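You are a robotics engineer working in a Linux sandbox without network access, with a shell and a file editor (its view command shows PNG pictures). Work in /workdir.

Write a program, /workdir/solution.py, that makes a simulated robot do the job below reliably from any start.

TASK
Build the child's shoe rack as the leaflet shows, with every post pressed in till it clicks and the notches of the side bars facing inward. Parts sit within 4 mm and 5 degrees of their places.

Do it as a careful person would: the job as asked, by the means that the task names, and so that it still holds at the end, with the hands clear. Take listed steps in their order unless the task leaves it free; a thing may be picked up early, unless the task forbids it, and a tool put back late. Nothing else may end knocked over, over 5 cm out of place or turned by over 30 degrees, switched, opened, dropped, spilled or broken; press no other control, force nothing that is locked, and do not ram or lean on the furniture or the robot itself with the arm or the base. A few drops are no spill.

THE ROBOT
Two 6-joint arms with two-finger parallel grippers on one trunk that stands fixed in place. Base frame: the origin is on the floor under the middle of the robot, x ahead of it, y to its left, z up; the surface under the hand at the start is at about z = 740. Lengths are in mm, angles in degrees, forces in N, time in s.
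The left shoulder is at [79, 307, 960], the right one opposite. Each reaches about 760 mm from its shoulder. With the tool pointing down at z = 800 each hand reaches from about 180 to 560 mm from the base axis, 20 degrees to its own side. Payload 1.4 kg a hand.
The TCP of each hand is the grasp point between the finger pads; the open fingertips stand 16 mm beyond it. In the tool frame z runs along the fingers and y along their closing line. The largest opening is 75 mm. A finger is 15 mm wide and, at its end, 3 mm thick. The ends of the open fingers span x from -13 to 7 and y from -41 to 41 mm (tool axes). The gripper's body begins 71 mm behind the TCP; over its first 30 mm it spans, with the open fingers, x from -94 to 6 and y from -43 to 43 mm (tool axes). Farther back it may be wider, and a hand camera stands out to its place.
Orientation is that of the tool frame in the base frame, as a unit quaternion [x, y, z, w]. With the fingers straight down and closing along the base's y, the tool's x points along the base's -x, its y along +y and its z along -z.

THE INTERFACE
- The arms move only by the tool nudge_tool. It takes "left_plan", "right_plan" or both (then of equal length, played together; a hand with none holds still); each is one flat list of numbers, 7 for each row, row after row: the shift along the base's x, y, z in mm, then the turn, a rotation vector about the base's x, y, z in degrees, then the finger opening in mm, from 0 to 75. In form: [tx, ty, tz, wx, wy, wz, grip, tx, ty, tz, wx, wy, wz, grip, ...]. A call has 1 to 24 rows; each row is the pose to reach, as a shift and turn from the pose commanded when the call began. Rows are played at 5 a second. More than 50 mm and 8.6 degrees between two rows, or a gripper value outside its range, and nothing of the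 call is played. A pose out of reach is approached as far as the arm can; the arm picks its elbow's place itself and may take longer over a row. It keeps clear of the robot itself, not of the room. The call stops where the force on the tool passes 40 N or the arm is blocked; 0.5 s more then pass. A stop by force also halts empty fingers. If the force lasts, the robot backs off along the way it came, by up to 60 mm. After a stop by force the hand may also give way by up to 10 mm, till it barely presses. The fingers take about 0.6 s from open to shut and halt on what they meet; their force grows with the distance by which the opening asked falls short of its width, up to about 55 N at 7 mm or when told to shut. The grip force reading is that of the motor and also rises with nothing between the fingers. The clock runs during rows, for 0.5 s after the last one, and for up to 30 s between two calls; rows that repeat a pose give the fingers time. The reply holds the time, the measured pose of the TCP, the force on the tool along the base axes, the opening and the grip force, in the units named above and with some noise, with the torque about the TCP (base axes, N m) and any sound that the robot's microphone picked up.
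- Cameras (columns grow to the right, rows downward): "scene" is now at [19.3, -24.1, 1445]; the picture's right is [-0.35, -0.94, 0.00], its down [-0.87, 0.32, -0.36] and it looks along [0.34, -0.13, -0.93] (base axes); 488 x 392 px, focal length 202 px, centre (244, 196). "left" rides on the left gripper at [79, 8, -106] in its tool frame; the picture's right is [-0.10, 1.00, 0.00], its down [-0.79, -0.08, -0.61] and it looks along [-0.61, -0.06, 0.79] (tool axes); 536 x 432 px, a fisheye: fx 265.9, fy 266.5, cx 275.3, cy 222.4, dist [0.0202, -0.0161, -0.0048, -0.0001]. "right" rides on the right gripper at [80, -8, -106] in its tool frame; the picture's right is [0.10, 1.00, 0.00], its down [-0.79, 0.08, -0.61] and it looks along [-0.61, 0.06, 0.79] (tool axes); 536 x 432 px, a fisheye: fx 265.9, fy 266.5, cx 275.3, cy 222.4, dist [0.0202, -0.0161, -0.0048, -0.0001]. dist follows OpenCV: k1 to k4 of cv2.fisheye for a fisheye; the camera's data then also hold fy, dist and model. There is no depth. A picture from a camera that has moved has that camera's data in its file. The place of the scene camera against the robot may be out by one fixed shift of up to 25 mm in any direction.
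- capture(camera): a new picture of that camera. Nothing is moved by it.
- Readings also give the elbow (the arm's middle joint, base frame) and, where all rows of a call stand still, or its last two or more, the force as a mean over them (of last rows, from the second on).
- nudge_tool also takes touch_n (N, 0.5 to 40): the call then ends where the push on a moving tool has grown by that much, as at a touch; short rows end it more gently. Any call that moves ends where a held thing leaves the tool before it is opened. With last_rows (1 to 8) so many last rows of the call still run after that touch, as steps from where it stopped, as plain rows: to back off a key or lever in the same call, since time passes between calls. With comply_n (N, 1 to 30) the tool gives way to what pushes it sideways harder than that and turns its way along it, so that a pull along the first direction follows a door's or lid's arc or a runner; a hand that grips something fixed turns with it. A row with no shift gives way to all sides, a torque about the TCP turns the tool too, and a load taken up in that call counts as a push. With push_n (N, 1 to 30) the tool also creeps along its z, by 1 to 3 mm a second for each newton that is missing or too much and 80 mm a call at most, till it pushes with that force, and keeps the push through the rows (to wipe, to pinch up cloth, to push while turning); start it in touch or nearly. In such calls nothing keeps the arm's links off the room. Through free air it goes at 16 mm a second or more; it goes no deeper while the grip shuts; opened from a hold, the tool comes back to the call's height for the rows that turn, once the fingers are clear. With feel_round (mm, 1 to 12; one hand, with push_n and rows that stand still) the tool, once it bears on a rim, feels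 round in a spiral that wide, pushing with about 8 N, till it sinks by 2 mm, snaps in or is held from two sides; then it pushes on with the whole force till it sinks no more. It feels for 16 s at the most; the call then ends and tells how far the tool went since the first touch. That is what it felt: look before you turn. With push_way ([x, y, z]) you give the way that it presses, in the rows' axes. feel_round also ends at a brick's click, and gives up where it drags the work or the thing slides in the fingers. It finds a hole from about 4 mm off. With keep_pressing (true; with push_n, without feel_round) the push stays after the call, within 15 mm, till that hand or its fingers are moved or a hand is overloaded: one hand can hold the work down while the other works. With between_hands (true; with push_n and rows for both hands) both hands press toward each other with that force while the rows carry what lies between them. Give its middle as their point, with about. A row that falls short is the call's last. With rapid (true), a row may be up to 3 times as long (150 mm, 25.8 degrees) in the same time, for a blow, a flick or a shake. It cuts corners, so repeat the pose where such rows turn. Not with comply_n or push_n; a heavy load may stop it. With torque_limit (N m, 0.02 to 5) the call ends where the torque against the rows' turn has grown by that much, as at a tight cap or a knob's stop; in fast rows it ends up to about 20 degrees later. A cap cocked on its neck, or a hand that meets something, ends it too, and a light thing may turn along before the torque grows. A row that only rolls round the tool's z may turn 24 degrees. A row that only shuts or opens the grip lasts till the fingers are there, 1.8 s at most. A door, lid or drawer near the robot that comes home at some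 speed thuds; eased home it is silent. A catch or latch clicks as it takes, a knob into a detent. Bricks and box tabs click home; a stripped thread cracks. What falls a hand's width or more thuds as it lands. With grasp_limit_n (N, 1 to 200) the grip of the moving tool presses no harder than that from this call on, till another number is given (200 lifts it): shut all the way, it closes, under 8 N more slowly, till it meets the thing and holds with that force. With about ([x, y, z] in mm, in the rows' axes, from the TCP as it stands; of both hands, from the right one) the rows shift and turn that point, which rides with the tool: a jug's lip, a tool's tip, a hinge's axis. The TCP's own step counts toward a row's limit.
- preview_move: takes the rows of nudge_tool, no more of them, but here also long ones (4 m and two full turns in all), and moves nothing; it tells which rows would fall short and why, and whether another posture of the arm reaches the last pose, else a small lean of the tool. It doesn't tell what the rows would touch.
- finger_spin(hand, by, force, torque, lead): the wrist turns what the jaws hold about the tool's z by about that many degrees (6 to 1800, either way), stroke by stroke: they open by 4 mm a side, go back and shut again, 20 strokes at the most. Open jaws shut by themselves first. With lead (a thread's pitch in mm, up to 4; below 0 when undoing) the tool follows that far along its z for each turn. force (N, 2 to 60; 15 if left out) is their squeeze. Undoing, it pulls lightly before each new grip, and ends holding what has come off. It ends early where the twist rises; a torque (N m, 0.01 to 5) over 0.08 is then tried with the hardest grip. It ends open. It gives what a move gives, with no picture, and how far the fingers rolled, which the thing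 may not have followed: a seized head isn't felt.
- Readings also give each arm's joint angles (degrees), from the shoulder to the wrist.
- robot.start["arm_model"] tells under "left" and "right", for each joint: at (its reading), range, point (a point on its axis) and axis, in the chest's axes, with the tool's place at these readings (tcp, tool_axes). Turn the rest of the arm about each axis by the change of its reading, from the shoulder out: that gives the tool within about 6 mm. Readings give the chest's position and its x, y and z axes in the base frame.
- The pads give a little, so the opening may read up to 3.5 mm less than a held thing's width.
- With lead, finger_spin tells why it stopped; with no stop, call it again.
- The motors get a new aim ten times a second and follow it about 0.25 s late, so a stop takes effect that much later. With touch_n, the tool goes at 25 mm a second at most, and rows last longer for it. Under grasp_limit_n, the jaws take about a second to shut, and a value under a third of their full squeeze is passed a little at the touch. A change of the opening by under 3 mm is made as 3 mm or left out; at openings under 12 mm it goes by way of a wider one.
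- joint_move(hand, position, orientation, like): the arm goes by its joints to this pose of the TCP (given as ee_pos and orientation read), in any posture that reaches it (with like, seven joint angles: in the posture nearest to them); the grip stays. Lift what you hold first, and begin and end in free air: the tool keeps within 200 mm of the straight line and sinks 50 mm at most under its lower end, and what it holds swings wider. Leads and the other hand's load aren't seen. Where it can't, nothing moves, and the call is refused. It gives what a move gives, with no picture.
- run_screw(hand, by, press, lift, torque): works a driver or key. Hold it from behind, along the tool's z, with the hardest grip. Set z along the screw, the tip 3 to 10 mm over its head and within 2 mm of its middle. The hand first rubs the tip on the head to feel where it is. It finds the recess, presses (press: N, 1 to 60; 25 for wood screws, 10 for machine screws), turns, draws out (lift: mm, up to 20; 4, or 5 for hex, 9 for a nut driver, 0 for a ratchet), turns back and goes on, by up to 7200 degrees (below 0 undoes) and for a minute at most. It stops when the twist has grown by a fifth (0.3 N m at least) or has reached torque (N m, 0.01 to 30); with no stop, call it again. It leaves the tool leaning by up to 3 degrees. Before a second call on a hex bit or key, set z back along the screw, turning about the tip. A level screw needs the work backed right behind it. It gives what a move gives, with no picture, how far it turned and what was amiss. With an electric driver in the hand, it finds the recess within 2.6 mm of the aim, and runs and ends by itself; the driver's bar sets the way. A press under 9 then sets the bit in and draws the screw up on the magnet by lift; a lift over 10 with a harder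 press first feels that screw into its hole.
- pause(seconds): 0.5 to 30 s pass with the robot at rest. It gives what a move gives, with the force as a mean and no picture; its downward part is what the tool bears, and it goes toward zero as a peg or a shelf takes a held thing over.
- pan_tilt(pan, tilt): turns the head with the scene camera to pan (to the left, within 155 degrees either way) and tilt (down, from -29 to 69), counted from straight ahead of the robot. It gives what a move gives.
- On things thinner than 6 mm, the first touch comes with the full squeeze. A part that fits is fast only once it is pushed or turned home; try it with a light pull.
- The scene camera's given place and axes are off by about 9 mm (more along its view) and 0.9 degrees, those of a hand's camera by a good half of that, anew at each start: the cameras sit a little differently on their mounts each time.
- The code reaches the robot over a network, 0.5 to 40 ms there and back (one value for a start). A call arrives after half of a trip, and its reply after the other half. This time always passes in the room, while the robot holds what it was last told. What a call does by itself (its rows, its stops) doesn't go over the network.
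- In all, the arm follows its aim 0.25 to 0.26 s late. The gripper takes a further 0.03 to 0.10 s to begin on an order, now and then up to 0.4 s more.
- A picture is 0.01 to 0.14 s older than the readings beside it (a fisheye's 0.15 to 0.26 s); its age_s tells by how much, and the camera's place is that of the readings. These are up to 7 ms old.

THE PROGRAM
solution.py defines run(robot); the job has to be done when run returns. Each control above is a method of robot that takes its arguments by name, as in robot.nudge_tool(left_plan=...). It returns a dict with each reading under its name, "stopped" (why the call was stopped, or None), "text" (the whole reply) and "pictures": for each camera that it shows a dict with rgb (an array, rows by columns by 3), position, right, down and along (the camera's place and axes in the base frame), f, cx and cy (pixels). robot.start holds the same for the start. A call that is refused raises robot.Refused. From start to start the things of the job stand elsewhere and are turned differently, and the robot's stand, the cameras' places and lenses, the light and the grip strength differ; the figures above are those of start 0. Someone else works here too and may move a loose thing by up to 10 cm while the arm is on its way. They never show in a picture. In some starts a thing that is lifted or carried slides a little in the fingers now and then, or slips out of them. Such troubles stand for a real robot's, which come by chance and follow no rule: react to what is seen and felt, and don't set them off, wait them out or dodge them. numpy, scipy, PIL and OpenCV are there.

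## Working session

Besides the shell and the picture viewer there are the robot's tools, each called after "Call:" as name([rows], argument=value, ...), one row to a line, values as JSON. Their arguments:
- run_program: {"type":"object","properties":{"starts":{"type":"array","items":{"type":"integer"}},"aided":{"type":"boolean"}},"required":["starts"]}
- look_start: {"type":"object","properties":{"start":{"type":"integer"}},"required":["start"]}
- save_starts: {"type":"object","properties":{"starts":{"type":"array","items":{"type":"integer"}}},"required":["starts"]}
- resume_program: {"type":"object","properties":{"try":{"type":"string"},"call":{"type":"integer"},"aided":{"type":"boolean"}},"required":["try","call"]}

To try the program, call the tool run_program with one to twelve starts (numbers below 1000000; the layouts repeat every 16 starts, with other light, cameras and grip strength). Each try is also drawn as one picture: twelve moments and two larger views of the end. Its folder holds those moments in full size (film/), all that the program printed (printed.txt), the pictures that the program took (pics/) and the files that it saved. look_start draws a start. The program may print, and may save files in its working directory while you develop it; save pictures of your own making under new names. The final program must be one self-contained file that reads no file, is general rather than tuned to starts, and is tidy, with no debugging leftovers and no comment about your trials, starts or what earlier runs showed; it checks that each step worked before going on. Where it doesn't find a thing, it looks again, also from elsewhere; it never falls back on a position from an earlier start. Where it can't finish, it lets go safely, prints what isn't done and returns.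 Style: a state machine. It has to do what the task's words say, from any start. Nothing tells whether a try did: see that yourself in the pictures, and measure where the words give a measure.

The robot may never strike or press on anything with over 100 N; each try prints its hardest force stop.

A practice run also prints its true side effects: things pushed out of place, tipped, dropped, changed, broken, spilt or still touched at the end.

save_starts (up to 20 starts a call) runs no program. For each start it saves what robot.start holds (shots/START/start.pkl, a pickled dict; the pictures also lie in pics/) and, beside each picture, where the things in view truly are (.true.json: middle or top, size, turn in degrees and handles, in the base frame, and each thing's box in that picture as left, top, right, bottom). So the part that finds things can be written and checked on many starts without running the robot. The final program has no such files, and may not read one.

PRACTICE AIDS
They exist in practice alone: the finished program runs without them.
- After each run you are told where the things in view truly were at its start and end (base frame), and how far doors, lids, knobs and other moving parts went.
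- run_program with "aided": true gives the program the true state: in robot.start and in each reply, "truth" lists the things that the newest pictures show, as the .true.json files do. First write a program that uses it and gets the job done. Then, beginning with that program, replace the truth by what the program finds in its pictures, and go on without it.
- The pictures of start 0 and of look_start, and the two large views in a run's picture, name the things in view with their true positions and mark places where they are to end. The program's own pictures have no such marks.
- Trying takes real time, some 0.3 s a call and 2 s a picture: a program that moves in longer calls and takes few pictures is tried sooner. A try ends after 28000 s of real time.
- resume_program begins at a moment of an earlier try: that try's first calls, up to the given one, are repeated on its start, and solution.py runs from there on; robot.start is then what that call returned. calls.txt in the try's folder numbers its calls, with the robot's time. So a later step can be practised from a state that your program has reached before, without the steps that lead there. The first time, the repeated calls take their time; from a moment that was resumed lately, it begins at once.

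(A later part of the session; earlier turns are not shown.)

```bash
cd /workdir; R="22.6 22.9 22.14 22.1 22.4 22.8 22.10 21.0 21.3 21.5"; (SW=8 python dev/t66.py b $R > /tmp/o1 &  sleep 3; SW=2 python dev/t66.py b $R > /tmp/o2; wait); python - <<'EOF'
import re
for a,b in zip(open('/tmp/o1'),open('/tmp/o2')):
    if '|' in a: print(a[:29],' '.join(re.findall(r' y(\S+)',a)),'|',a.split('|')[-1].strip(),'||',b.split('|')[-1].strip())
    else: print(a,b)
EOF
```

```text
22.6 left middle bar       l  0.2 0.9 1.6 1.8 | 199r [ 0.3  0.5  0.4] u0.7 y1.8 OK || 199r [ 0.3  0.4  0.3] u0.7 y1.8 OK
22.6 right middle bar      r  -0.5 -0.3 -0.4 -0.2 | 228l [-0.8 -0.6 -0.6] u0.7 y-0.2 OK || 228l [-0.9 -0.7 -0.8] u0.7 y-0.3 OK
22.6 left top bar          l  0.0 1.4 0.9 1.1 | 486r [ 0.3 -0.2  1.0] u0.8 y1.1 FAIL || 486r [ 0.3 -0.3  1.0] u0.8 y1.1 FAIL
22.9 right middle bar      r  0.1 0.1 -0.2 -0.1 | 187l [-0.8 -0.4 -0.4] u0.7 y-0.1 OK || 187l [-0.8 -0.5 -0.6] u0.7 y-0.1 OK
22.9 left middle bar       l  0.5 0.4 -0.0 -0.3 | 220r [-1.1  0.6  0.3] u0.7 y-0.3 OK || 220r [-1.1  0.6  0.3] u0.7 y-0.3 OK
22.9 left top bar          l  0.4 0.3 -0.1 -0.2 | 544r [-1.1 -0.4  0.5] u0.8 y-0.2 OK || 544r [-1.2 -0.5  0.5] u0.8 y-0.2 OK
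22.9 right top bar         r  -0.8 -0.6 -2.0 -1.8 | 579l [-1.1 -0.7  0.2] u1.1 y-1.8 FAIL || 579l [-0.9  0.0  0.4] u1.0 y-0.9 FAIL
22.14 right middle bar      l 0.4 -0.3 -0.3 -0.3 | 243r [-0.7  0.4  0.8] u0.8 y-0.3 OK || 243r [-0.6  0.2  0.7] u0.8 y-0.2 OK
22.14 left middle bar       l 0.4 0.3 -0.1 -0.1 | 290r [-0.5 -0.1 -0.7] u0.8 y-0.1 OK || 290r [-0.5 -0.1 -0.6] u0.8 y-0.1 OK
22.14 left top bar          l -0.9 0.5 0.5 0.8 | 595r [ 0.3  0.6 -0.4] u0.8 y0.8 FAIL || 595r [ 0.1  0.2 -0.9] u0.8 y0.7 FAIL
22.1 left middle bar       l  0.1 1.3 1.3 1.3 | 211r [ 0.7  0.7  0.2] u0.7 y1.3 OK || 211r [ 0.9  0.8  0.2] u0.7 y1.3 OK
22.1 right middle bar      l  0.2 0.3 -0.3 -0.2 | 244r [-0.3 -0.0 -0.2] u0.8 y-0.2 OK || 244r [-0.2 -0.0 -0.2] u0.8 y-0.2 OK
22.1 left top bar          l  -0.2 -0.3 0.4 0.4 | 499r [-0.3 -0.8 -0.2] u0.7 y0.4 OK || 499r [-0.4 -0.7 -0.0] u0.7 y0.4 OK
22.1 right top bar         r  0.2 0.4 -1.1 -0.7 | 529l [ 0.1 -0.2  0.3] u0.9 y-0.7 OK || 529l [ 0.2 -0.2  0.3] u0.8 y-0.5 OK
22.4 left middle bar       l OK
 22.4 left middle bar       l OK

22.4 right middle bar      l  0.8 0.5 -0.1 -0.1 | 238r [-0.2  0.3  0.3] u0.9 y-0.1 OK || 238r [-0.1  0.1  0.3] u0.9 y0.2 OK
22.4 left top bar          l  0.2 -0.0 -0.5 -0.4 | 501r [-0.7  0.5 -0.1] u0.8 y-0.4 OK || 501r [-0.9  0.3 -0.2] u0.8 y-0.6 OK
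22.4 right top bar         r  -0.4 -0.5 -0.5 -0.5 | 534l [-0.6 -0.8  0.2] u0.8 y-0.5 OK || 534l [-0.7 -0.9  0.1] u0.8 y-0.5 OK
22.8 right middle bar      r  -0.2 0.3 -0.2 -0.1 | 253l [-0.2 -0.4  2.2] u0.7 y-0.1 OK || 253l [-0.3 -0.5  2.1] u0.8 y-0.1 OK
22.8 left middle bar       l  0.4 0.2 -0.5 -0.7 | 287r [-0.1 -0.1 -0.6] u0.7 y-0.7 OK || 287r [-0.0 -0.2 -0.7] u0.7 y-0.7 OK
22.8 left top bar          l  0.6 0.5 0.1 0.4 | 561r [-0.0 -0.0  0.1] u0.8 y0.4 OK || 561r [-0.0 -0.1  0.1] u0.8 y0.4 OK
22.8 right top bar         r  -0.2 -0.5 -0.4 -0.5 | 591l [-1.4 -1.5 -3.0] u0.8 y-0.5 OK || 591l [-1.2 -1.7 -3.3] u0.8 y-0.3 OK
22.10 right middle bar      r -0.4 -0.4 -0.2 -0.2 | 239l [ 0.1  0.7  0.7] u0.8 y-0.2 OK || 239l [ 0.2  0.6  0.9] u0.8 y-0.2 OK
22.10 left middle bar       r -0.4 -1.0 -0.5 -1.0 | 273l [-2.3  0.3 -0.5] u0.8 y-1.0 OK || 273l [-2.1  0.2 -0.7] u0.8 y-0.9 OK
22.10 left top bar          l 0.0 -0.1 0.0 0.0 | 545r [-0.6  0.0  0.6] u0.9 y0.0 OK || 545r [-0.7  0.1  0.7] u0.9 y-0.0 OK
22.10 right top bar         r 0.2 0.1 0.2 0.1 | 579l [-2.4  2.7  0.0] u0.9 y0.1 OK || 579l [-3.0  2.5 -0.5] u0.9 y-0.2 OK
21.0 right middle bar      r  0.3 0.4 0.5 | 206l [-0.2 -0.9 -0.7] u0.8 y0.5 OK || 206l [-0.1 -0.9 -0.9] u0.9 y0.6 OK
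21.0 left middle bar       l  0.0 0.4 0.2 | 238r [ 1.5  0.6 -0.9] u0.9 y0.2 OK || 238r [ 1.5  0.6 -1.0] u0.9 y0.1 OK
21.0 right top bar         r  -0.0 0.1 -0.6 | 518l [ 0.3 -1.4 -0.5] u0.8 y-0.6 OK || 518l [ 0.4 -1.5 -0.7] u0.8 y-0.6 OK
21.0 left top bar          l  0.2 0.3 -0.1 | 572r [ 0.3 -1.4 -0.3] u0.9 y-0.1 OK || 572r [ 0.2 -1.2 -0.4] u0.9 y-0.0 OK
21.3 right middle bar      r  0.1 -1.0 -0.8 0.2 | 256l [ 0.3  0.2  0.0] u0.8 y0.2 OK || 256l [ 0.3  0.3  0.1] u0.8 y0.2 OK
21.3 left middle bar       l  0.2 -0.1 -0.5 | 292r [-0.7 -0.2  0.3] u0.8 y-0.5 OK || 292r [-0.7 -0.3  0.4] u0.8 y-0.5 OK
21.5 left middle bar       l  -0.2 -0.3 0.4 | 228r [-0.4 -0.2 -0.4] u0.9 y0.4 OK || 228r [-0.4 -0.3 -0.3] u0.9 y0.4 OK
21.5 right middle bar      r  -0.8 -1.0 -0.8 | 264l [-0.4 -0.5 -0.9] u1.0 y-0.8 OK || 264l [-0.4 -0.6 -0.8] u1.1 y-0.9 OK
21.5 right top bar         r  -0.8 -1.1 -1.6 | 643l [-0.7  2.4 -2.2] u1.1 y-1.6 OK || 643l [-0.4  1.3 -1.3] u1.0 y-1.5 OK
21.5 left top bar          l  -0.0 0.1 0.6 | 684r [-0.6 -1.7 -0.5] u1.0 y0.6 FAIL || 684r [-0.4 -1.6 -0.7] u1.1 y0.5 FAIL
mean [-0.41 -0.06 -0.14  0.83 -0.09] std [ 0.74  0.90  0.87  0.11  0.71] lateral rms 1.24 max 3.60
 mean [-0.39 -0.13 -0.19  0.82 -0.07] std [ 0.78  0.81  0.88  0.10  0.64] lateral rms 1.20 max 3.89
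```

```bash
cd /workdir; wc -l src/*.py; cat mk.sh; cat src/d_sight.py
```

```text
   230 src/a_geometry.py
   260 src/b_shapes.py
   219 src/c_belief.py
   594 src/d_sight.py
   145 src/e_room.py
   220 src/f_arm.py
   286 src/g_plan.py
   648 src/h_job.py
  2602 total
#!/bin/bash
# usage: mk.sh [snapshot to resume from]
cd /workdir
echo "RESUME = '$1'; STATES = 'survey choose review search pick carry hand_over set_down fit lay secure press check_bar check_rails recover finish'.split()" > dev/conf.py
python build.py solution.py dev/snap.py dev/conf.py dev/trace.py $2
# ---------------------------------------------------------------- pictures

def stand_out(rgb, colour):
    """A number for each pixel that is high on things of the colour and low round them."""
    r, g, b = rgb[..., 0], rgb[..., 1], rgb[..., 2]
    if colour == "teal":
        return 0.9 * np.log(np.maximum(g - r, 0) + 25)
    if colour == "orange":
        return 0.9 * np.log(np.maximum(r - g, 0) + 25)
    if colour == "wood":
        return 0.7 * np.log(np.maximum(r - b, 0) + 30) + 0.3 * np.log(g + 20)
    if colour == "silver":
        return np.log(np.minimum(r, 0.5 * (r + b)) + 20)
    return -1.4 * np.log(np.maximum(np.maximum(r, g), b) + 20)


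def sample(image, uv):
    flat = uv.astype(np.float32).reshape(len(uv), -1, 2)
    values = cv2.remap(image, flat[..., 0], flat[..., 1], cv2.INTER_LINEAR, borderMode=cv2.BORDER_REPLICATE)
    return values.reshape(uv.shape[:-1] + image.shape[2:])


class View:
    """One picture with its lens. Points are given in the camera's axes."""

    def __init__(self, name, picture):
        self.name, self.rgb = name, picture["rgb"].astype(np.float32)
        self.focal = np.array([picture["f"], picture.get("fy", picture["f"])])
        self.centre = np.array([picture["cx"], picture["cy"]]) - 0.5
        self.bend = np.r_[picture["dist"][::-1], 1] if picture.get("model") == "fisheye" else None
        axes = np.array([picture["right"], picture["down"], picture["along"]]).T
        self.given = pose(Rotation.from_matrix(axes).as_matrix(), picture["position"])
        self.open = np.zeros(self.rgb.shape[:2], np.uint8)
        self.open[5:-5, 5:-5] = 1
        self.signals = {}

    def pixels(self, P):
        if self.bend is None:
            return P[..., :2] / np.maximum(P[..., 2:], 1e-3) * self.focal + self.centre
        radius = norm(P[..., :2]) + 1e-9
        angle = np.arctan2(radius, P[..., 2])
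        bent = angle * np.polyval(self.bend, np.minimum(angle ** 2, 1.6))
        return P[..., :2] * (bent / radius)[..., None] * self.focal + self.centre

    def cover(self, mask, points, grow):
        """Clears the mask where the hull of the points is seen."""
        hull = cv2.convexHull(np.clip(self.pixels(points), -2000, 2000).astype(np.int32))
        cv2.fillConvexPoly(mask, hull, 0)
        cv2.polylines(mask, [hull], True, 0, 2 * grow)

    def cover_hand(self, mount, opening):
        """Leaves out the rim of the fisheye and what the camera's own gripper hides."""
        rows, columns = np.indices(self.open.shape)
        self.open[(np.hypot(columns - self.centre[0], rows - self.centre[1]) > 262) | (rows > self.centre[1] + 72)] = 0
        for side, (a, b) in itertools.product((-1, 1), zip(FINGER, FINGER[1:])):
            corners = [(x, side * (opening / 2 + y), z) for z, thickness, _, back in (a, b)
                       for x in (back, FINGER_FRONT) for y in (0, thickness)]
            self.cover(self.open, apply(inv(mount), corners), 5)

    def shows(self, P, mask=None):
        mask = self.open if mask is None else mask
        uv = np.clip(self.pixels(P) + 0.5, 0, np.array(mask.shape[::-1]) - 1).astype(int)
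        return mask[uv[..., 1], uv[..., 0]] > 0

    def signal(self, colour):
        if colour not in self.signals:
            self.signals[colour] = cv2.GaussianBlur(stand_out(self.rgb, colour), (0, 0), 1.0)
        return self.signals[colour]

    def slopes(self):
        """How the three colours change to the right and downward."""
        image = cv2.GaussianBlur(np.log(self.rgb + 25), (0, 0), 0.8)
        return cv2.Sobel(image, -1, 1, 0) / 8, cv2.Sobel(image, -1, 0, 1) / 8

    def contrast(self, uv, normal, colour):
        """How well the picture bears out an outline at these pixels."""
        inside, outside = (sample(self.signal(colour), uv + k * normal) for k in (-2.5, 2.5))
        return np.clip(inside - outside, -0.1, 0.5)

    def linearise(self, X, points, out):
        """For outline points of a thing at X: pixels, outward normals, and how the pixels move with its twist."""
        P, R = apply(X, points), X[:3, :3]
        uv = self.pixels(P)
        shift = np.stack([(self.pixels(P + 0.01 * axis) - uv) / 0.01 for axis in R.T], -1)
        moves = np.concatenate([shift, np.cross(points[:, None], shift)], -1)
        along = (shift @ np.cross(out, points - inv(X)[:3, 3])[..., None])[..., 0]
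        normal = unit(along[:, ::-1] * [1, -1])
        normal *= np.sign(np.sum(normal * (shift @ out[..., None])[..., 0], 1))[:, None]
        return uv, normal, moves

    def edges(self, uv, normal, colour, reach):
        """How far out along each normal the colour ends, and whether it does so within reach."""
        def profile(offsets):
            line = uv[:, None] + offsets[..., None] * normal[:, None]
            return sum(sample(self.rgb, line + k * normal[:, None, ::-1] * [1, -1]) for k in (-1, 0, 1)) / 3
        steps = np.arange(-reach.max() - 3, reach.max() + 6, 0.5)
        fall = -2 * gaussian_filter1d(stand_out(profile(steps[None]), colour), 1.6, axis=1, order=1)
        peak = (fall >= maximum_filter(fall, (1, 3))) & (np.abs(steps) <= reach[:, None]) & (fall > 0.08)
        merit = np.minimum(fall, 0.25) * np.exp(-0.5 * (steps / reach[:, None]) ** 2) + 0.2 * fall
        best = np.argmax(np.where(peak, merit, -9), 1)
        offset = steps[best]
        near = profile(offset[:, None] + np.arange(-2, 2.1, 0.5))
        step = near[:, :1] - near[:, -1:]
        inside = np.sum((near - near[:, -1:]) * step, 2) / (np.sum(step ** 2, 2) + 1e-3)
        return offset + np.clip(np.clip(inside, -0.2, 1.2).sum(1) / 2 - 2.25, -1, 1), peak.any(1)

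    def rod_sides(self, X, points, side, doubt):
        """How far a rod is off to the side at its first and last points in view, how well it shows, and mm per pixel.

        A glossy rod may be lighter or darker than what is behind it; but it has two sharp edges, and is even all along.
        """
        def pixel_step(way):
            return self.pixels(apply(X, axis + way / 2)) - self.pixels(apply(X, axis - way / 2))
        axis, radius = points * UP, np.abs(points[0] @ side)
        pixel = 1 / np.median(norm(pixel_step(side)))
        step = max(pixel / 4, 0.2)
        reach = int(min(3 * np.sqrt(doubt.diagonal().max()) + pixel, 25) / step)
        middle, half = reach + int((radius + 6 * pixel) / step), round(radius / step)
        strip = self.pixels(apply(X, axis[:, None] + np.arange(-middle, middle + 1)[:, None] * step * side))
        (dx, dy), tangent = (sample(slope, strip) for slope in self.slopes), unit(pixel_step(UP))[:, None]
        across, along = norm(dx * tangent[..., 1:] - dy * tangent[..., :1]), norm(dx * tangent[..., :1] + dy * tangent[..., 1:])
        sharp = np.maximum(across - gaussian_filter1d(across, 2 * pixel / step, axis=1), 0)
        edge = gaussian_filter1d(sharp / (sharp + 0.03), pixel / step / 2, axis=1)
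        uneven = uniform_filter1d(along / (along + 0.06), max(1, int((2 * radius - 3 * pixel) / step)), axis=1)
        shifts = np.stack(np.meshgrid(*[np.arange(-reach, reach + 1)] * 2), -1).reshape(-1, 2)
        oddness = np.sum(shifts @ np.linalg.inv(doubt) * shifts, 1) * step ** 2
        shifts, oddness = shifts[oddness < 12], oddness[oddness < 12]
        share = (points[:, 2] - points[:, 2].min()) / np.ptp(points[:, 2])
        rows, columns = np.arange(len(points)), middle + np.round(shifts @ [1 - share, share]).astype(int)
        inward = [np.sign(points @ side).astype(int) * (half - round(k * pixel / step)) for k in (0, 0.5, 1)]
        score = np.max([edge[rows, columns + k].mean(1) for k in inward], 0) - uneven[rows, columns].mean(1) / 4
        best = np.argmax(score - 0.025 * oddness)
        return shifts[best] * step, score[best], pixel

    def rod_end(self, X, rim, reach):
        """How far along its z a rod's end is from this rim; NaN if it isn't clear within so many mm.

        Whatever the rod mirrors, it looks alike all along; so the first sharp change on the way out is its end.
        """
        way = np.sign(rim[0, 2]) * UP
        pixel = 1 / norm(np.diff(self.pixels(apply(X, [rim[0], rim[0] + way])), axis=0))[0]
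        reach = min(2 + reach / pixel, 25)
        steps = np.arange(-reach - 10, reach + 3, 0.25)
        lines = apply(X, rim[:, None] + (pixel * steps[:, None] - BEVEL) * way)
        change = gaussian_filter1d(np.log(sample(self.rgb, self.pixels(lines)) + 20), 3, axis=1, order=1)
        change = np.mean(np.tanh(10 * norm(change)), 0)
        sharp = (change >= maximum_filter(change, 9)) & (change > max(0.2, 0.5 * change.max()))
        first = steps[np.argmax(sharp)]
        clear = sharp.any() and abs(first) <= reach and pixel < 2 and self.shows(lines).mean() > 0.9
        return first * pixel * way[2] if clear else np.nan


import os
SW = float(os.environ.get('SW', 8))
def DBG(n, t, a, b):
    if os.environ.get('DBG'): print('   wider', n, t.kind.name, '%.2f/%d -> %.2f/%d' % (a.share, a.count, b.share, b.count), local(a.pose, b.pose)[:3].round(1))
class Fit:
    """A thing's pose in a camera's axes, what the picture tells about it, and the share of its outline that was met."""

    def __init__(self, X, information, slope, share, count):
        self.pose, self.information, self.slope, self.share, self.count = X, information, slope, share, count


class Sight:
    """Lays the outlines of the things over the edges in a picture, and finds things that are not known."""

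    def __init__(self, belief):
        self.belief = belief
        self.random = np.random.default_rng(0)

    def view(self, name, picture):
        view = View(name, picture)
        if name in HANDS:
            view.cover_hand(self.belief.mounts[name], self.belief.opening[name])
        else:
            self.belief.head_at(view.given)
        return view

    def surroundings(self, name, but=(), camera=None):
        """The arms and the things that may stand in the way, in the camera's axes."""
        back = inv(self.belief.camera(name) if camera is None else camera)
        things = [(t.kind, back @ self.belief.where(t)) for t in self.belief.known() if t not in but]
        arms = np.vstack([self.belief.arm(hand) for hand in HANDS if hand != name])
        return things, moved_balls(back, arms) + [0, 0, 0, 3]

    @staticmethod
    def unhidden(points, beside, colour, things, arms):
        """Which points are in plain view, with nothing of like colour behind the points beside them."""
        rays, far = unit(np.vstack([points, beside])), np.tile(norm(points), 2)
        outer = np.arange(len(rays)) >= len(points)
        depth = cast_balls(arms, np.zeros(3), rays).min(1)
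        bad = (depth < far) | (outer & np.isfinite(depth) & (colour == "black"))
        for kind, X in things:
            eye, turned_rays = inv(X)[:3, 3], rays @ X[:3, :3]
            near = np.flatnonzero(np.isfinite(cast_balls(kind.shape.ball[None] + [0, 0, 0, 4], eye, turned_rays)))
            if len(near):
                depth = kind.shape.cast(eye, turned_rays[near])
                alike = np.isfinite(depth) & (kind.colour == colour)
                if colour == "black":
                    alike |= kind.shape.shows_hole(eye, turned_rays[near])
                bad[near] |= (depth < far[near] - 0.5) | (outer[near] & alike)
        return ~bad.reshape(2, -1).any(0)

    def outline(self, view, kind, X, surroundings):
        points, out = kind.shape.outline(inv(X)[:3, 3], view.focal[0])
        P = apply(X, points)
        pixel = out @ X[:3, :3].T * norm(P)[:, None] / view.focal[0]
        keep = np.flatnonzero(view.shows(P))
        keep = keep[self.unhidden((P - pixel)[keep], (P + 3 * pixel)[keep], kind.colour, *surroundings)]
        return points[keep], out[keep]

    def search(self, view, kind, X, doubt, points, out):
        """Tries poses within the doubt for the best contrast across the outline.

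        First come tries at random, far and wide and then near by; then tries along each of the thing's axes.
        """
        def scattered(width):
            width = width * (sizes > 0.8)
            return width * self.random.uniform(-1, 1, (int(np.clip(np.prod(np.maximum(1, width * sizes)), 40, 12000)), 6))
        every = max(1, len(points) // 100)
        uv, normal, moves = view.linearise(X, points[::every], out[::every])
        root = np.linalg.cholesky(doubt)
        _, sizes, ways = np.linalg.svd((normal[:, None] @ moves)[:, 0] @ root / np.sqrt(len(uv)), full_matrices=False)
        if sizes[0] < 1.2:
            return X
        twists, near, best = ways @ root.T, np.minimum(1, 2.5 / sizes), np.zeros(6)
        slides = np.vstack([np.outer(np.linspace(-4, 4, 41), way) for way in unit(np.linalg.inv(twists)[:3])])
        for steps in (scattered(2.8), scattered(near), slides, scattered(near)):
            tries = best + np.vstack([np.zeros(6), steps])
            there = uv + (tries @ twists @ moves.reshape(-1, 6).T).reshape(len(tries), -1, 2)
            best = tries[np.argmax(view.contrast(there, normal, kind.colour).mean(1) - 0.002 * np.sum(tries ** 2, 1))]
        return X @ twist(best @ twists)

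    def fit(self, view, kind, start, doubt, surroundings, own=False):
        """The pose near start at which the outline meets the picture's edges; None if too little of it is in view.

        Three more unknowns tell how much wider it looks than it is. A hand sees its own load only roughly, end on.
        """
        doubt = doubt + spread(0.05, 0.02)
        points, out = self.outline(view, kind, start, surroundings)
        if len(points) < 12:
            return None
        if kind.round:
            return self.fit_rod(view, kind, start, doubt, points, not own)
        X = self.search(view, kind, start, doubt, points, out)
        prior, H = np.diag([0, 0, 0, 0, 0, 0, 3, SW, SW]), None
        prior[:6, :6] = np.linalg.inv(doubt)
        for _ in range(3):
            points, out = self.outline(view, kind, X, surroundings)
            if len(points) < 12:
                return None
            uv, normal, moves = view.linearise(X, points, out)
            J = np.c_[(normal[:, None] @ moves)[:, 0], np.ones(len(uv)), (uv - uv.mean(0)) / norm(uv.std(0))]
            unsure = np.linalg.inv(prior + (J.T @ J / len(J) if H is None else H / 20))
            reach = np.clip(1.5 + 1.5 * np.sqrt(np.sum(J @ unsure * J, 1)), 2, 18)
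            offset, found = view.edges(uv, normal, kind.colour, reach)
< truncated lines 273-367 >
...e missed at once, it is the arm that is not where it was believed to be."""
        belief = self.belief
        misses = {thing: thing.misses for thing in belief.known()}
        fits = self.follow_all(view, misses)
        missed = [t.misses > misses[t] for t, fit in fits.items() if fit and not (t.base or t.hand or t.kind.round)]
        if sum(missed) > 1 and np.mean(missed) >= 0.5:
            belief.distrust(view.name)
            for thing in misses:
                thing.misses = misses[thing]
            self.follow_all(view, misses)

    def tell_side(self, view, bar, X):
        """Weighs on which side a bar's notches are, by which way round its faces explain the shading better."""
        grid = np.stack(np.meshgrid(np.arange(-8, 8.1, 1), np.arange(-52, 52.1, 1.3), [32.5]), -1).reshape(-1, 3)
        P = apply(X, grid)
        P = P[view.shows(P)]
        P = P[self.unhidden(P, P, None, *self.surroundings(view.name, [bar]))]
        if len(P) < 500:
            return
        shade, left_over = np.log(sample(view.rgb, view.pixels(P)[None])[0].max(1) + 20), []
        for T in (X, X @ turn("z", 180)):
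            eye, rays = inv(T)[:3, 3], unit(P) @ T[:3, :3]
            hit = eye + rays * np.minimum(bar.kind.shape.cast(eye, rays), 1e4)[:, None]
            face = np.select([norm(hit) > 200, hit[:, 2] > 33.6, np.abs(hit[:, 0]) > 9.1, np.abs(hit[:, 2] - 19) < 0.1,
                              np.abs(hit[:, 0] + 6) < 0.1], range(5), 5)
            means = np.bincount(face, shade) / np.maximum(np.bincount(face), 1)
            left_over.append(np.mean((shade - means[face]) ** 2))
        bar.side += np.log(left_over[1] / left_over[0]) * len(P) / len(grid)
        if bar.side < 0:
            bar.side = -bar.side
            self.belief.turn_round(bar)

    def bareness(self, view, bar, rail, place):
        """How much of the bar's colour shows where the end of a seated rail would hide it: a list of one value or none.

        The rail mirrors that colour in places; so the palest line along it counts.
        """
        def cast(shape, T):
            return shape.cast(inv(T)[:3, 3], rays @ T[:3, :3])

        def tint(P):
            r, g, _ = sample(view.rgb, view.pixels(P)).T
            return ((g - r) / (g + r + 20)).T * (1 if bar.kind.colour == "teal" else -1)
        back = inv(self.belief.camera(view.name))
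        B, X = back @ bar.pose, back @ place
        way, side = np.sign(apply(inv(X), B[:3, 3])[2]) * UP, unit(np.cross(UP, inv(X)[:3, 3]))
        lines = apply(X, np.arange(-4, 5)[:, None, None] * side + np.arange(130, 158)[:, None] * way)
        rays = unit(lines.reshape(-1, 3))
        front, behind = cast(RAIL.shape, X), cast(bar.kind.shape, B)
        P = rays * np.minimum(front, 1e4)[:, None]
        telling = view.shows(P) & (front < behind) & np.isfinite(behind)
        telling &= np.isinf(cast(Rod(7.5, 340), back @ shifted(place, 14 * UP)))
        telling &= self.unhidden(P, P, None, *self.surroundings(view.name, [bar, rail]))
        telling = telling.reshape(len(lines), -1)
        telling &= telling.sum(1)[:, None] >= 8
        face = apply(B, [(9.2, y, z) for y in range(-58, 59, 2) for z in (11, 15)])
        face, used = face[view.shows(face)], telling.any(1)
        if used.sum() < 6 or len(np.unique(view.pixels(lines[telling]).round(), axis=0)) < 25 or not len(face):
            return []
        full = np.percentile(tint(face[None]), 70)
        return [np.min((tint(lines) * telling).sum(1)[used] / telling.sum(1)[used]) / full] if full > 0.08 else []

    def from_above(self, view, height, xs, ys):
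        """Pixels of a level grid over the table, and its points in the camera's axes."""
        grid = np.stack(np.meshgrid(xs, ys, [TABLE + height], indexing="ij"), -1)[:, :, 0]
        P = apply(inv(self.belief.camera(view.name)), grid)
        return view.pixels(P), P

    def bare(self, view, thing):
        """Mask of the pixels that no other thing and no arm accounts for."""
        mask, (things, arms) = view.open.copy(), self.surroundings(view.name, self.belief.group(thing))
        for kind, X in things:
            points = apply(X, kind.shape.points)
            if view.shows(points).any():
                view.cover(mask, points, 2)
        for x, y, z, r in arms[arms[:, 2] > arms[:, 3]]:
            view.cover(mask, apply(aligned(UP, unit([x, y, z])), RING * r) + [x, y, z], 1)
        return mask

    def candidates(self, view, thing, depths):
        """Places and headings on the table at which a blob of the thing's colour and size lies, the clearest first."""
        kind = thing.kind
        cell = 2.5 if kind.round else 4.0
        xs, ys = np.arange(*depths, cell), np.arange(-700, 700, cell)
        uv, P = self.from_above(view, 12 if kind.round else 24, xs, ys)
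        usable = view.shows(P, self.bare(view, thing)) & (norm(P) < (1100 if view.name == "scene" else 520))
        if usable.sum() < 500:
            return []
        values = sample(view.signal(kind.colour), uv)
        values = np.clip(values - np.median(values[usable]), -0.2, 0.8) * usable.astype(np.float32)
        offsets = np.arange(-int(kind.shape.ball[3] / cell) - 6, 1) * cell
        offsets = np.stack(np.meshgrid(*[np.r_[offsets, -offsets[-2::-1]]] * 2, indexing="ij"), -1)
        headings, responses = np.arange(0, 180, 2 if kind is RAIL else 5), []
        for angle in headings:
            plan = offsets @ turn("z", angle)[:2, :2]
            beyond = np.min([(np.abs(plan - box[:2]) - box[2:]).max(2) for box in kind.footprint], 0)
            inner, ring = (beyond < 0) * 1.0, (np.abs(beyond - 9) < 5) * 1.0
            responses.append(cv2.filter2D(values, -1, inner / inner.sum() - ring / ring.sum(), borderType=cv2.BORDER_CONSTANT))
        best, which = np.max(responses, 0), np.argmax(responses, 0)
        peaks = np.argwhere((best == maximum_filter(best, int(44 / cell))) & (best > 0.17))
        return [(xs[i], ys[j], headings[which[i, j]]) for i, j in sorted(peaks, key=lambda p: -best[tuple(p)])[:8]]

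    def locate(self, view, thing, x, y, angle):
        """The best fit of the thing, lying in any of its ways, near a place on the table: score, fit and resting pose."""
        belief, kind, fits = self.belief, thing.kind, []
        back, frame = inv(belief.camera(view.name)), at(x, y, TABLE) @ turn("z", angle)
        others, arms = self.surroundings(view.name, belief.group(thing))
        riders = [(rider.kind, back @ frame @ inv(thing.pose) @ rider.pose) for rider in belief.group(thing)[1:]]
        surroundings = others + riders, arms
        for rest in kind.rests:
            A = adjoint(inv(frame @ rest)) @ belief.camera_moves(view.name)
            doubt = np.linalg.inv(np.linalg.inv(A @ belief.P @ A.T) + np.linalg.inv(spread(4, 1)))
            doubt += carried(self.lying_doubt(kind, 10), frame, frame @ rest)
            fit = self.fit(view, kind, back @ frame @ rest, doubt, surroundings)
            if fit and kind is RAIL:
                X = self.slide(view, fit.pose)
                fit = None if X is None else self.fit(view, kind, X, spread(1.5, 0.3), surroundings)
            if fit and fit.count > 30 and view.shows(apply(fit.pose, kind.ends)).all():
                fits.append((fit.share - 0.08 * (rest is not kind.rests[0]), fit, frame, rest))
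            if fits and fits[0][0] > 0.85:
                break
        return max(fits, key=lambda f: f[0], default=(0,))

    @staticmethod
    def slide(view, X):
        """Moves a rail along itself to where the bright line in the picture ends; None if that has no clear end."""
        z, length = np.arange(-300, 301), int(RAIL.length)
        lines = apply(X, z[:, None, None] * UP + np.outer([0, -10, 10], unit(np.cross(UP, inv(X)[:3, 3]))))
        values, shown = sample(view.signal("silver"), view.pixels(lines)), view.shows(lines[:, 0])
        ridge = (np.clip(values[:, 0] - values[:, 1:].mean(1), 0, 0.4) - 0.15) * shown
        rise = 8 * gaussian_filter1d(values[:, 0], 2.5, order=1) * shown
        ends = np.clip([rise[:-length], -rise[length:]], 0, 0.6)
        best = np.argmax(np.convolve(ridge, np.ones(length + 1), "valid") / 20 + ends.sum(0))
        return X @ at(0, 0, z[best] + length / 2) if ends[:, best].max() > 0.3 else None

    @staticmethod
    def lying_doubt(kind, mm):
        height = 2 if kind.round else 0.2
        return spread([mm, mm, height], [0.1, 0.08 * height + 0.1, min(8, 0.8 * mm / kind.length / DEG)])

    def discover(self, view, depths):
        """Looks, between two values of x, for the things that have no pose or have twice not been found at it."""
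        belief = self.belief
        for kind in [SHELF] if view.name == "scene" else [SHELF, *BARS, BLOCK, HOLDER, POST, RAIL]:
            store = next((t for t in belief.of(*STORES) if STORES[t.kind][0] is kind), None)
            if store and store.pose is None:
                continue
            if store:
                self.restock(view, store)
            missing = [t for t in belief.of(kind) if t.pose is None
                       or (t.misses > 1 and not (t.base or t.hand or kind in STORES))]
            if not missing:
                continue
            finds = [self.locate(view, missing[0], *place) for place in self.candidates(view, missing[0], depths)]
            least = 0.65 if kind.width else self.least_share(missing[0])
            for _, fit, frame, rest in sorted((f for f in finds if f[0] > least), key=lambda f: -f[0]):
                if not missing or self.taken(missing[0], belief.camera(view.name) @ fit.pose):
                    continue
                thing = missing[0]
                belief.put(thing, frame @ rest, carried(self.lying_doubt(kind, 40), frame, frame @ rest))
                belief.observe_thing(view.name, thing, fit)
                thing.side = 0.0
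                if kind not in STORES or self.stock(view, thing):
                    self.follow_all(view, belief.group(missing.pop(0)))

    def shows_in(self, view, part, T):
        """The share of a part's outline that the picture shows at T; None if too little would be in view."""
        X = inv(self.belief.camera(view.name)) @ T
        fit = self.fit(view, part.kind, X, spread(1, 0.3), self.surroundings(view.name, [part]))
        return fit.share if fit and fit.count > 20 else None

    def stock(self, view, store):
        """Fills the post block or the rail holder; where the picture doesn't show the parts, it was something else."""
        belief, (kind, slots, doubt) = self.belief, STORES[store.kind]
        for part, slot in zip(belief.of(kind), slots):
            belief.put(part, store.pose @ slot, doubt, store)
        shares = [share for part in belief.of(kind) if (share := self.shows_in(view, part, part.pose)) is not None]
        if len(shares) < 4 or np.median(shares) < 0.45:
            for thing in belief.group(store):
                belief.lose(thing)
        return store.pose is not None

    def restock(self, view, store):
        """Looks for missing posts or rails in the free places of their store."""
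        kind, slots, doubt = STORES[store.kind]
        for T in store.pose @ np.array(slots):
            part = next((t for t in self.belief.of(kind) if t.pose is None), None)
            if part and not self.taken(part, T, store) and (self.shows_in(view, part, T) or 0) > 0.7:
                self.belief.put(part, T, doubt, store)

    def taken(self, thing, T, but=None):
        """Whether another thing already fills the place."""
        points = apply(T, thing.kind.balls[:, :3])
        return any(np.mean(t.kind.solid.distance(apply(inv(self.belief.where(t)), points)) < 4) > 0.15
                   for t in self.belief.known() if t is not but and t not in self.belief.group(thing))

    def back_of_table(self, view):
        """Where the window begins, and how far to the left the leaflet goes that leans against it."""
        def step(lines, places):
            profile = np.ma.median(lines, 0)
            rise = gaussian_filter1d(profile.filled(profile.min()), 2.0, order=1)
            return places[np.argmax(rise >= 0.6 * rise.max()) + 2]
        x, y = self.belief.shelf.pose[:2, 3]
        xs, ys = np.arange(x + 110, x + 340, 2.5), np.arange(y - 330, y + 600, 2.5)
        uv, P = self.from_above(view, 0, xs, ys)
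        mask, back = np.ones_like(view.open), inv(self.belief.camera(view.name))
        for thing in self.belief.known():
            view.cover(mask, apply(back @ thing.pose, thing.kind.shape.points), 1)
        light = np.ma.masked_array(sample(view.signal("silver"), uv), ~view.shows(P, mask))
        window = step(light[:, ys > y + 150].T, xs)
        strip = light[(xs > window - LEAFLET_LEAN) & (xs < window - 15)]
        return np.array([window, step(strip[:, ys < y + 130][:, ::-1], ys[ys < y + 130][::-1])])

    def find_fingers(self, hand, views):
        """Measures how the camera sits on its hand from the open fingers, which stay put in all its pictures."""
        view, edges = views[0], finger_edges()
        images = [cv2.GaussianBlur(np.sqrt(v.rgb + 10), (0, 0), 0.8) for v in views]
        slopes = [(cv2.Sobel(image, -1, 1, 0) / 8, cv2.Sobel(image, -1, 0, 1) / 8) for image in images]

        def strength(uv, normal, used):
            return np.mean([np.minimum(norm(sample(dx, uv) * normal[..., :1] + sample(dy, uv) * normal[..., 1:]), 0.8)
                            for dx, dy in used], 0)
        points, tangents = edges.reshape(-1, 3), np.gradient(edges, axis=1).reshape(-1, 3)
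        start = inv(MOUNTS[hand])
        out = unit(np.cross(tangents, points - MOUNTS[hand][:3, 3]))
        normal = view.linearise(start, points, out)[1]
        shifts = np.array(list(itertools.product(np.arange(-9, 9.1, 0.9), np.arange(-9, 9.1, 0.9), range(-20, 21, 2))))
        uv = view.pixels(apply(start, points[::3]) + shifts[:, None])
        X = shifted(start, shifts[np.minimum(strength(uv, normal[::3], slopes[:3]), 0.45).mean(1).argmax()])
        for reach in (3, 2.5, 2, 1.5, 1.5):
            uv, normal, moves = view.linearise(X, points, out)
            steps = np.arange(-reach, reach + 0.01, 0.125)
            profile = strength(uv[:, None] + steps[:, None] * normal[:, None], normal[:, None], slopes)
            offset = steps[profile.argmax(1)]
            weight = (np.abs(offset) < reach) * (profile.max(1) > 0.2) / (1 + (3 * offset / reach) ** 2)
            J = (normal[:, None] @ moves)[:, 0] @ adjoint(inv(X))
            H, prior = J.T @ (weight[:, None] * J), np.linalg.inv(spread(10, 0.35))
            x = np.linalg.solve(H + prior, J.T @ (weight * offset) + prior @ local(inv(start), inv(X)))
            X = twist(x) @ X
        if weight.mean() > 0.3:
            blunt = np.linalg.inv(np.eye(6) + H @ spread(np.array([1.2, 1.2, 2.5]) / len(views) ** 1.5, 0.1))
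            self.belief.observe_mount(hand, inv(X), blunt @ H, blunt @ J.T @ (weight * (offset - J @ x)))
        return weight.mean() > 0.3
```

```bash
cd /workdir; sed -n 270,370p src/d_sight.py
```

```text
        share = np.mean(found & (np.abs(residual) < 1.2))
        return Fit(X, blunt @ information, -blunt @ J[:, :6].T @ (weight * residual), share, len(J))

    @staticmethod
    def fit_rod(view, kind, X, doubt, points, ends):
        """Fits a rod by its sides, and by those ends whose faces don't mirror the light into the camera."""
        eye, rim = inv(X)[:3, 3], np.abs(points[:, 2]) >= kind.length / 2
        side, sides = unit(np.cross(UP, eye)), points[~rim]
        if len(sides) < 12:
            return None
        J = np.array([np.r_[side, np.cross(z * UP, side)] for z in (sides[:, 2].min(), sides[:, 2].max())])
        offsets, score, pixel = view.rod_sides(X, sides, side, J @ doubt @ J.T + 0.3 * np.eye(2))
        noise = np.full(2, (0.3 + 0.4 * pixel) * (1 + (kind is RAIL)) * max(1, 0.6 / max(score, 0.1)))

        def best_twist():
            return doubt @ J.T @ np.linalg.solve(J @ doubt @ J.T + np.diag(noise ** 2), offsets)
        aside = X @ twist(best_twist())
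        for end in (points[rim & (points[:, 2] * way > 0)] for way in (-1, 1) if ends):
            if len(end) > 2 and (kind is RAIL or np.sign(end[0, 2]) * eye[2] < kind.length / 2):
                square = unit(np.cross(side, end.mean(0) - eye))
                row = np.r_[square, np.cross(end.mean(0), square)]
                shift = view.rod_end(aside, end, 3 * np.sqrt(row @ doubt @ row) / abs(square[2]))
                if np.isfinite(shift):
                    offsets = np.r_[offsets, shift * square[2] + row @ local(X, aside)]
                    J, noise = np.vstack([J, row]), np.r_[noise, (0.5 + pixel) * (1 + (kind is RAIL))]
        x, weighted = best_twist(), J.T / noise ** 2
        return Fit(X @ twist(x), weighted @ J, -weighted @ (offsets - J @ x), score / 0.7, len(points))

    def fit_known(self, view, thing):
        """Fits a thing near where it is believed to be; if that goes poorly, allows for greater errors where it helps."""
        def attempt():
            X = inv(belief.camera(view.name)) @ belief.where(thing)
            doubt = belief.doubt(thing, belief.camera_moves(view.name))
            return self.fit(view, thing.kind, X, doubt, surroundings, thing.hand == view.name)
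        belief, surroundings = self.belief, self.surroundings(view.name, [thing])
        fit, narrow = attempt(), belief.P.copy()
        poor = 0.35 if thing.kind.round else 0.75
        if not fit or fit.count < 25 or fit.share > poor or thing.kind.round and thing.base or view.name in ("scene", thing.hand):
            return fit
        belief.jolt(view.name, 2.5)
        belief.unsettle(thing.base or thing, 2)
        wider = attempt()
        if wider and wider.share > max(fit.share + 0.15, 0.55):
            DBG(view.name, thing, fit, wider)
            return wider
        belief.P = narrow
        return fit

    def follow(self, view, thing):
        """Refines a known thing's pose, and counts whether it was seen or missed.

        A rail in the air or on the rack mirrors too much to be made out.
        """
        belief = self.belief
        if thing.kind is RAIL and (thing.hand or thing.base is belief.shelf):
            return None
        fit = self.fit_known(view, thing)
        if fit and fit.share > self.least_share(thing):
            belief.observe_thing(view.name, thing, fit)
            thing.seen, thing.misses = thing.seen + 1, 0
            if thing.kind in BARS and not thing.built and abs(thing.side) < 2:
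                self.tell_side(view, thing, fit.pose)
        elif fit and fit.count > (90 if thing.kind is SHELF else 25) and (fit.share < 0.35 or thing.misses):
            thing.misses += 1
        return fit

    @staticmethod
    def least_share(thing):
        """How much of its outline a thing has to show. A shelf that is off by one slat still shows over half of it."""
        return max(0.5, 0.78 - 0.02 * thing.misses) if thing.kind is SHELF and thing.misses else 0.5

    def follow_all(self, view, things):
        """Follows the things, the largest in the picture first and rods last, since the first steady the camera's pose."""
        back = inv(self.belief.camera(view.name))

        def prominence(thing):
            P = apply(back @ self.belief.where(thing), thing.kind.shape.points)
            size = np.sum(view.shows(P) * thing.kind.shape.step / norm(P))
            return not thing.kind.round, size * (0.3 if thing.kind in STORES else 1)
        return {thing: self.follow(view, thing) for thing in sorted(things, key=prominence, reverse=True)}

    def follow_known(self, view):
        """Follows all things. Where several are missed at once, it is the arm that is not where it was believed to be."""
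        belief = self.belief
        misses = {thing: thing.misses for thing in belief.known()}
        fits = self.follow_all(view, misses)
        missed = [t.misses > misses[t] for t, fit in fits.items() if fit and not (t.base or t.hand or t.kind.round)]
        if sum(missed) > 1 and np.mean(missed) >= 0.5:
            belief.distrust(view.name)
            for thing in misses:
                thing.misses = misses[thing]
            self.follow_all(view, misses)

    def tell_side(self, view, bar, X):
        """Weighs on which side a bar's notches are, by which way round its faces explain the shading better."""
        grid = np.stack(np.meshgrid(np.arange(-8, 8.1, 1), np.arange(-52, 52.1, 1.3), [32.5]), -1).reshape(-1, 3)
        P = apply(X, grid)
        P = P[view.shows(P)]
        P = P[self.unhidden(P, P, None, *self.surroundings(view.name, [bar]))]
        if len(P) < 500:
            return
```

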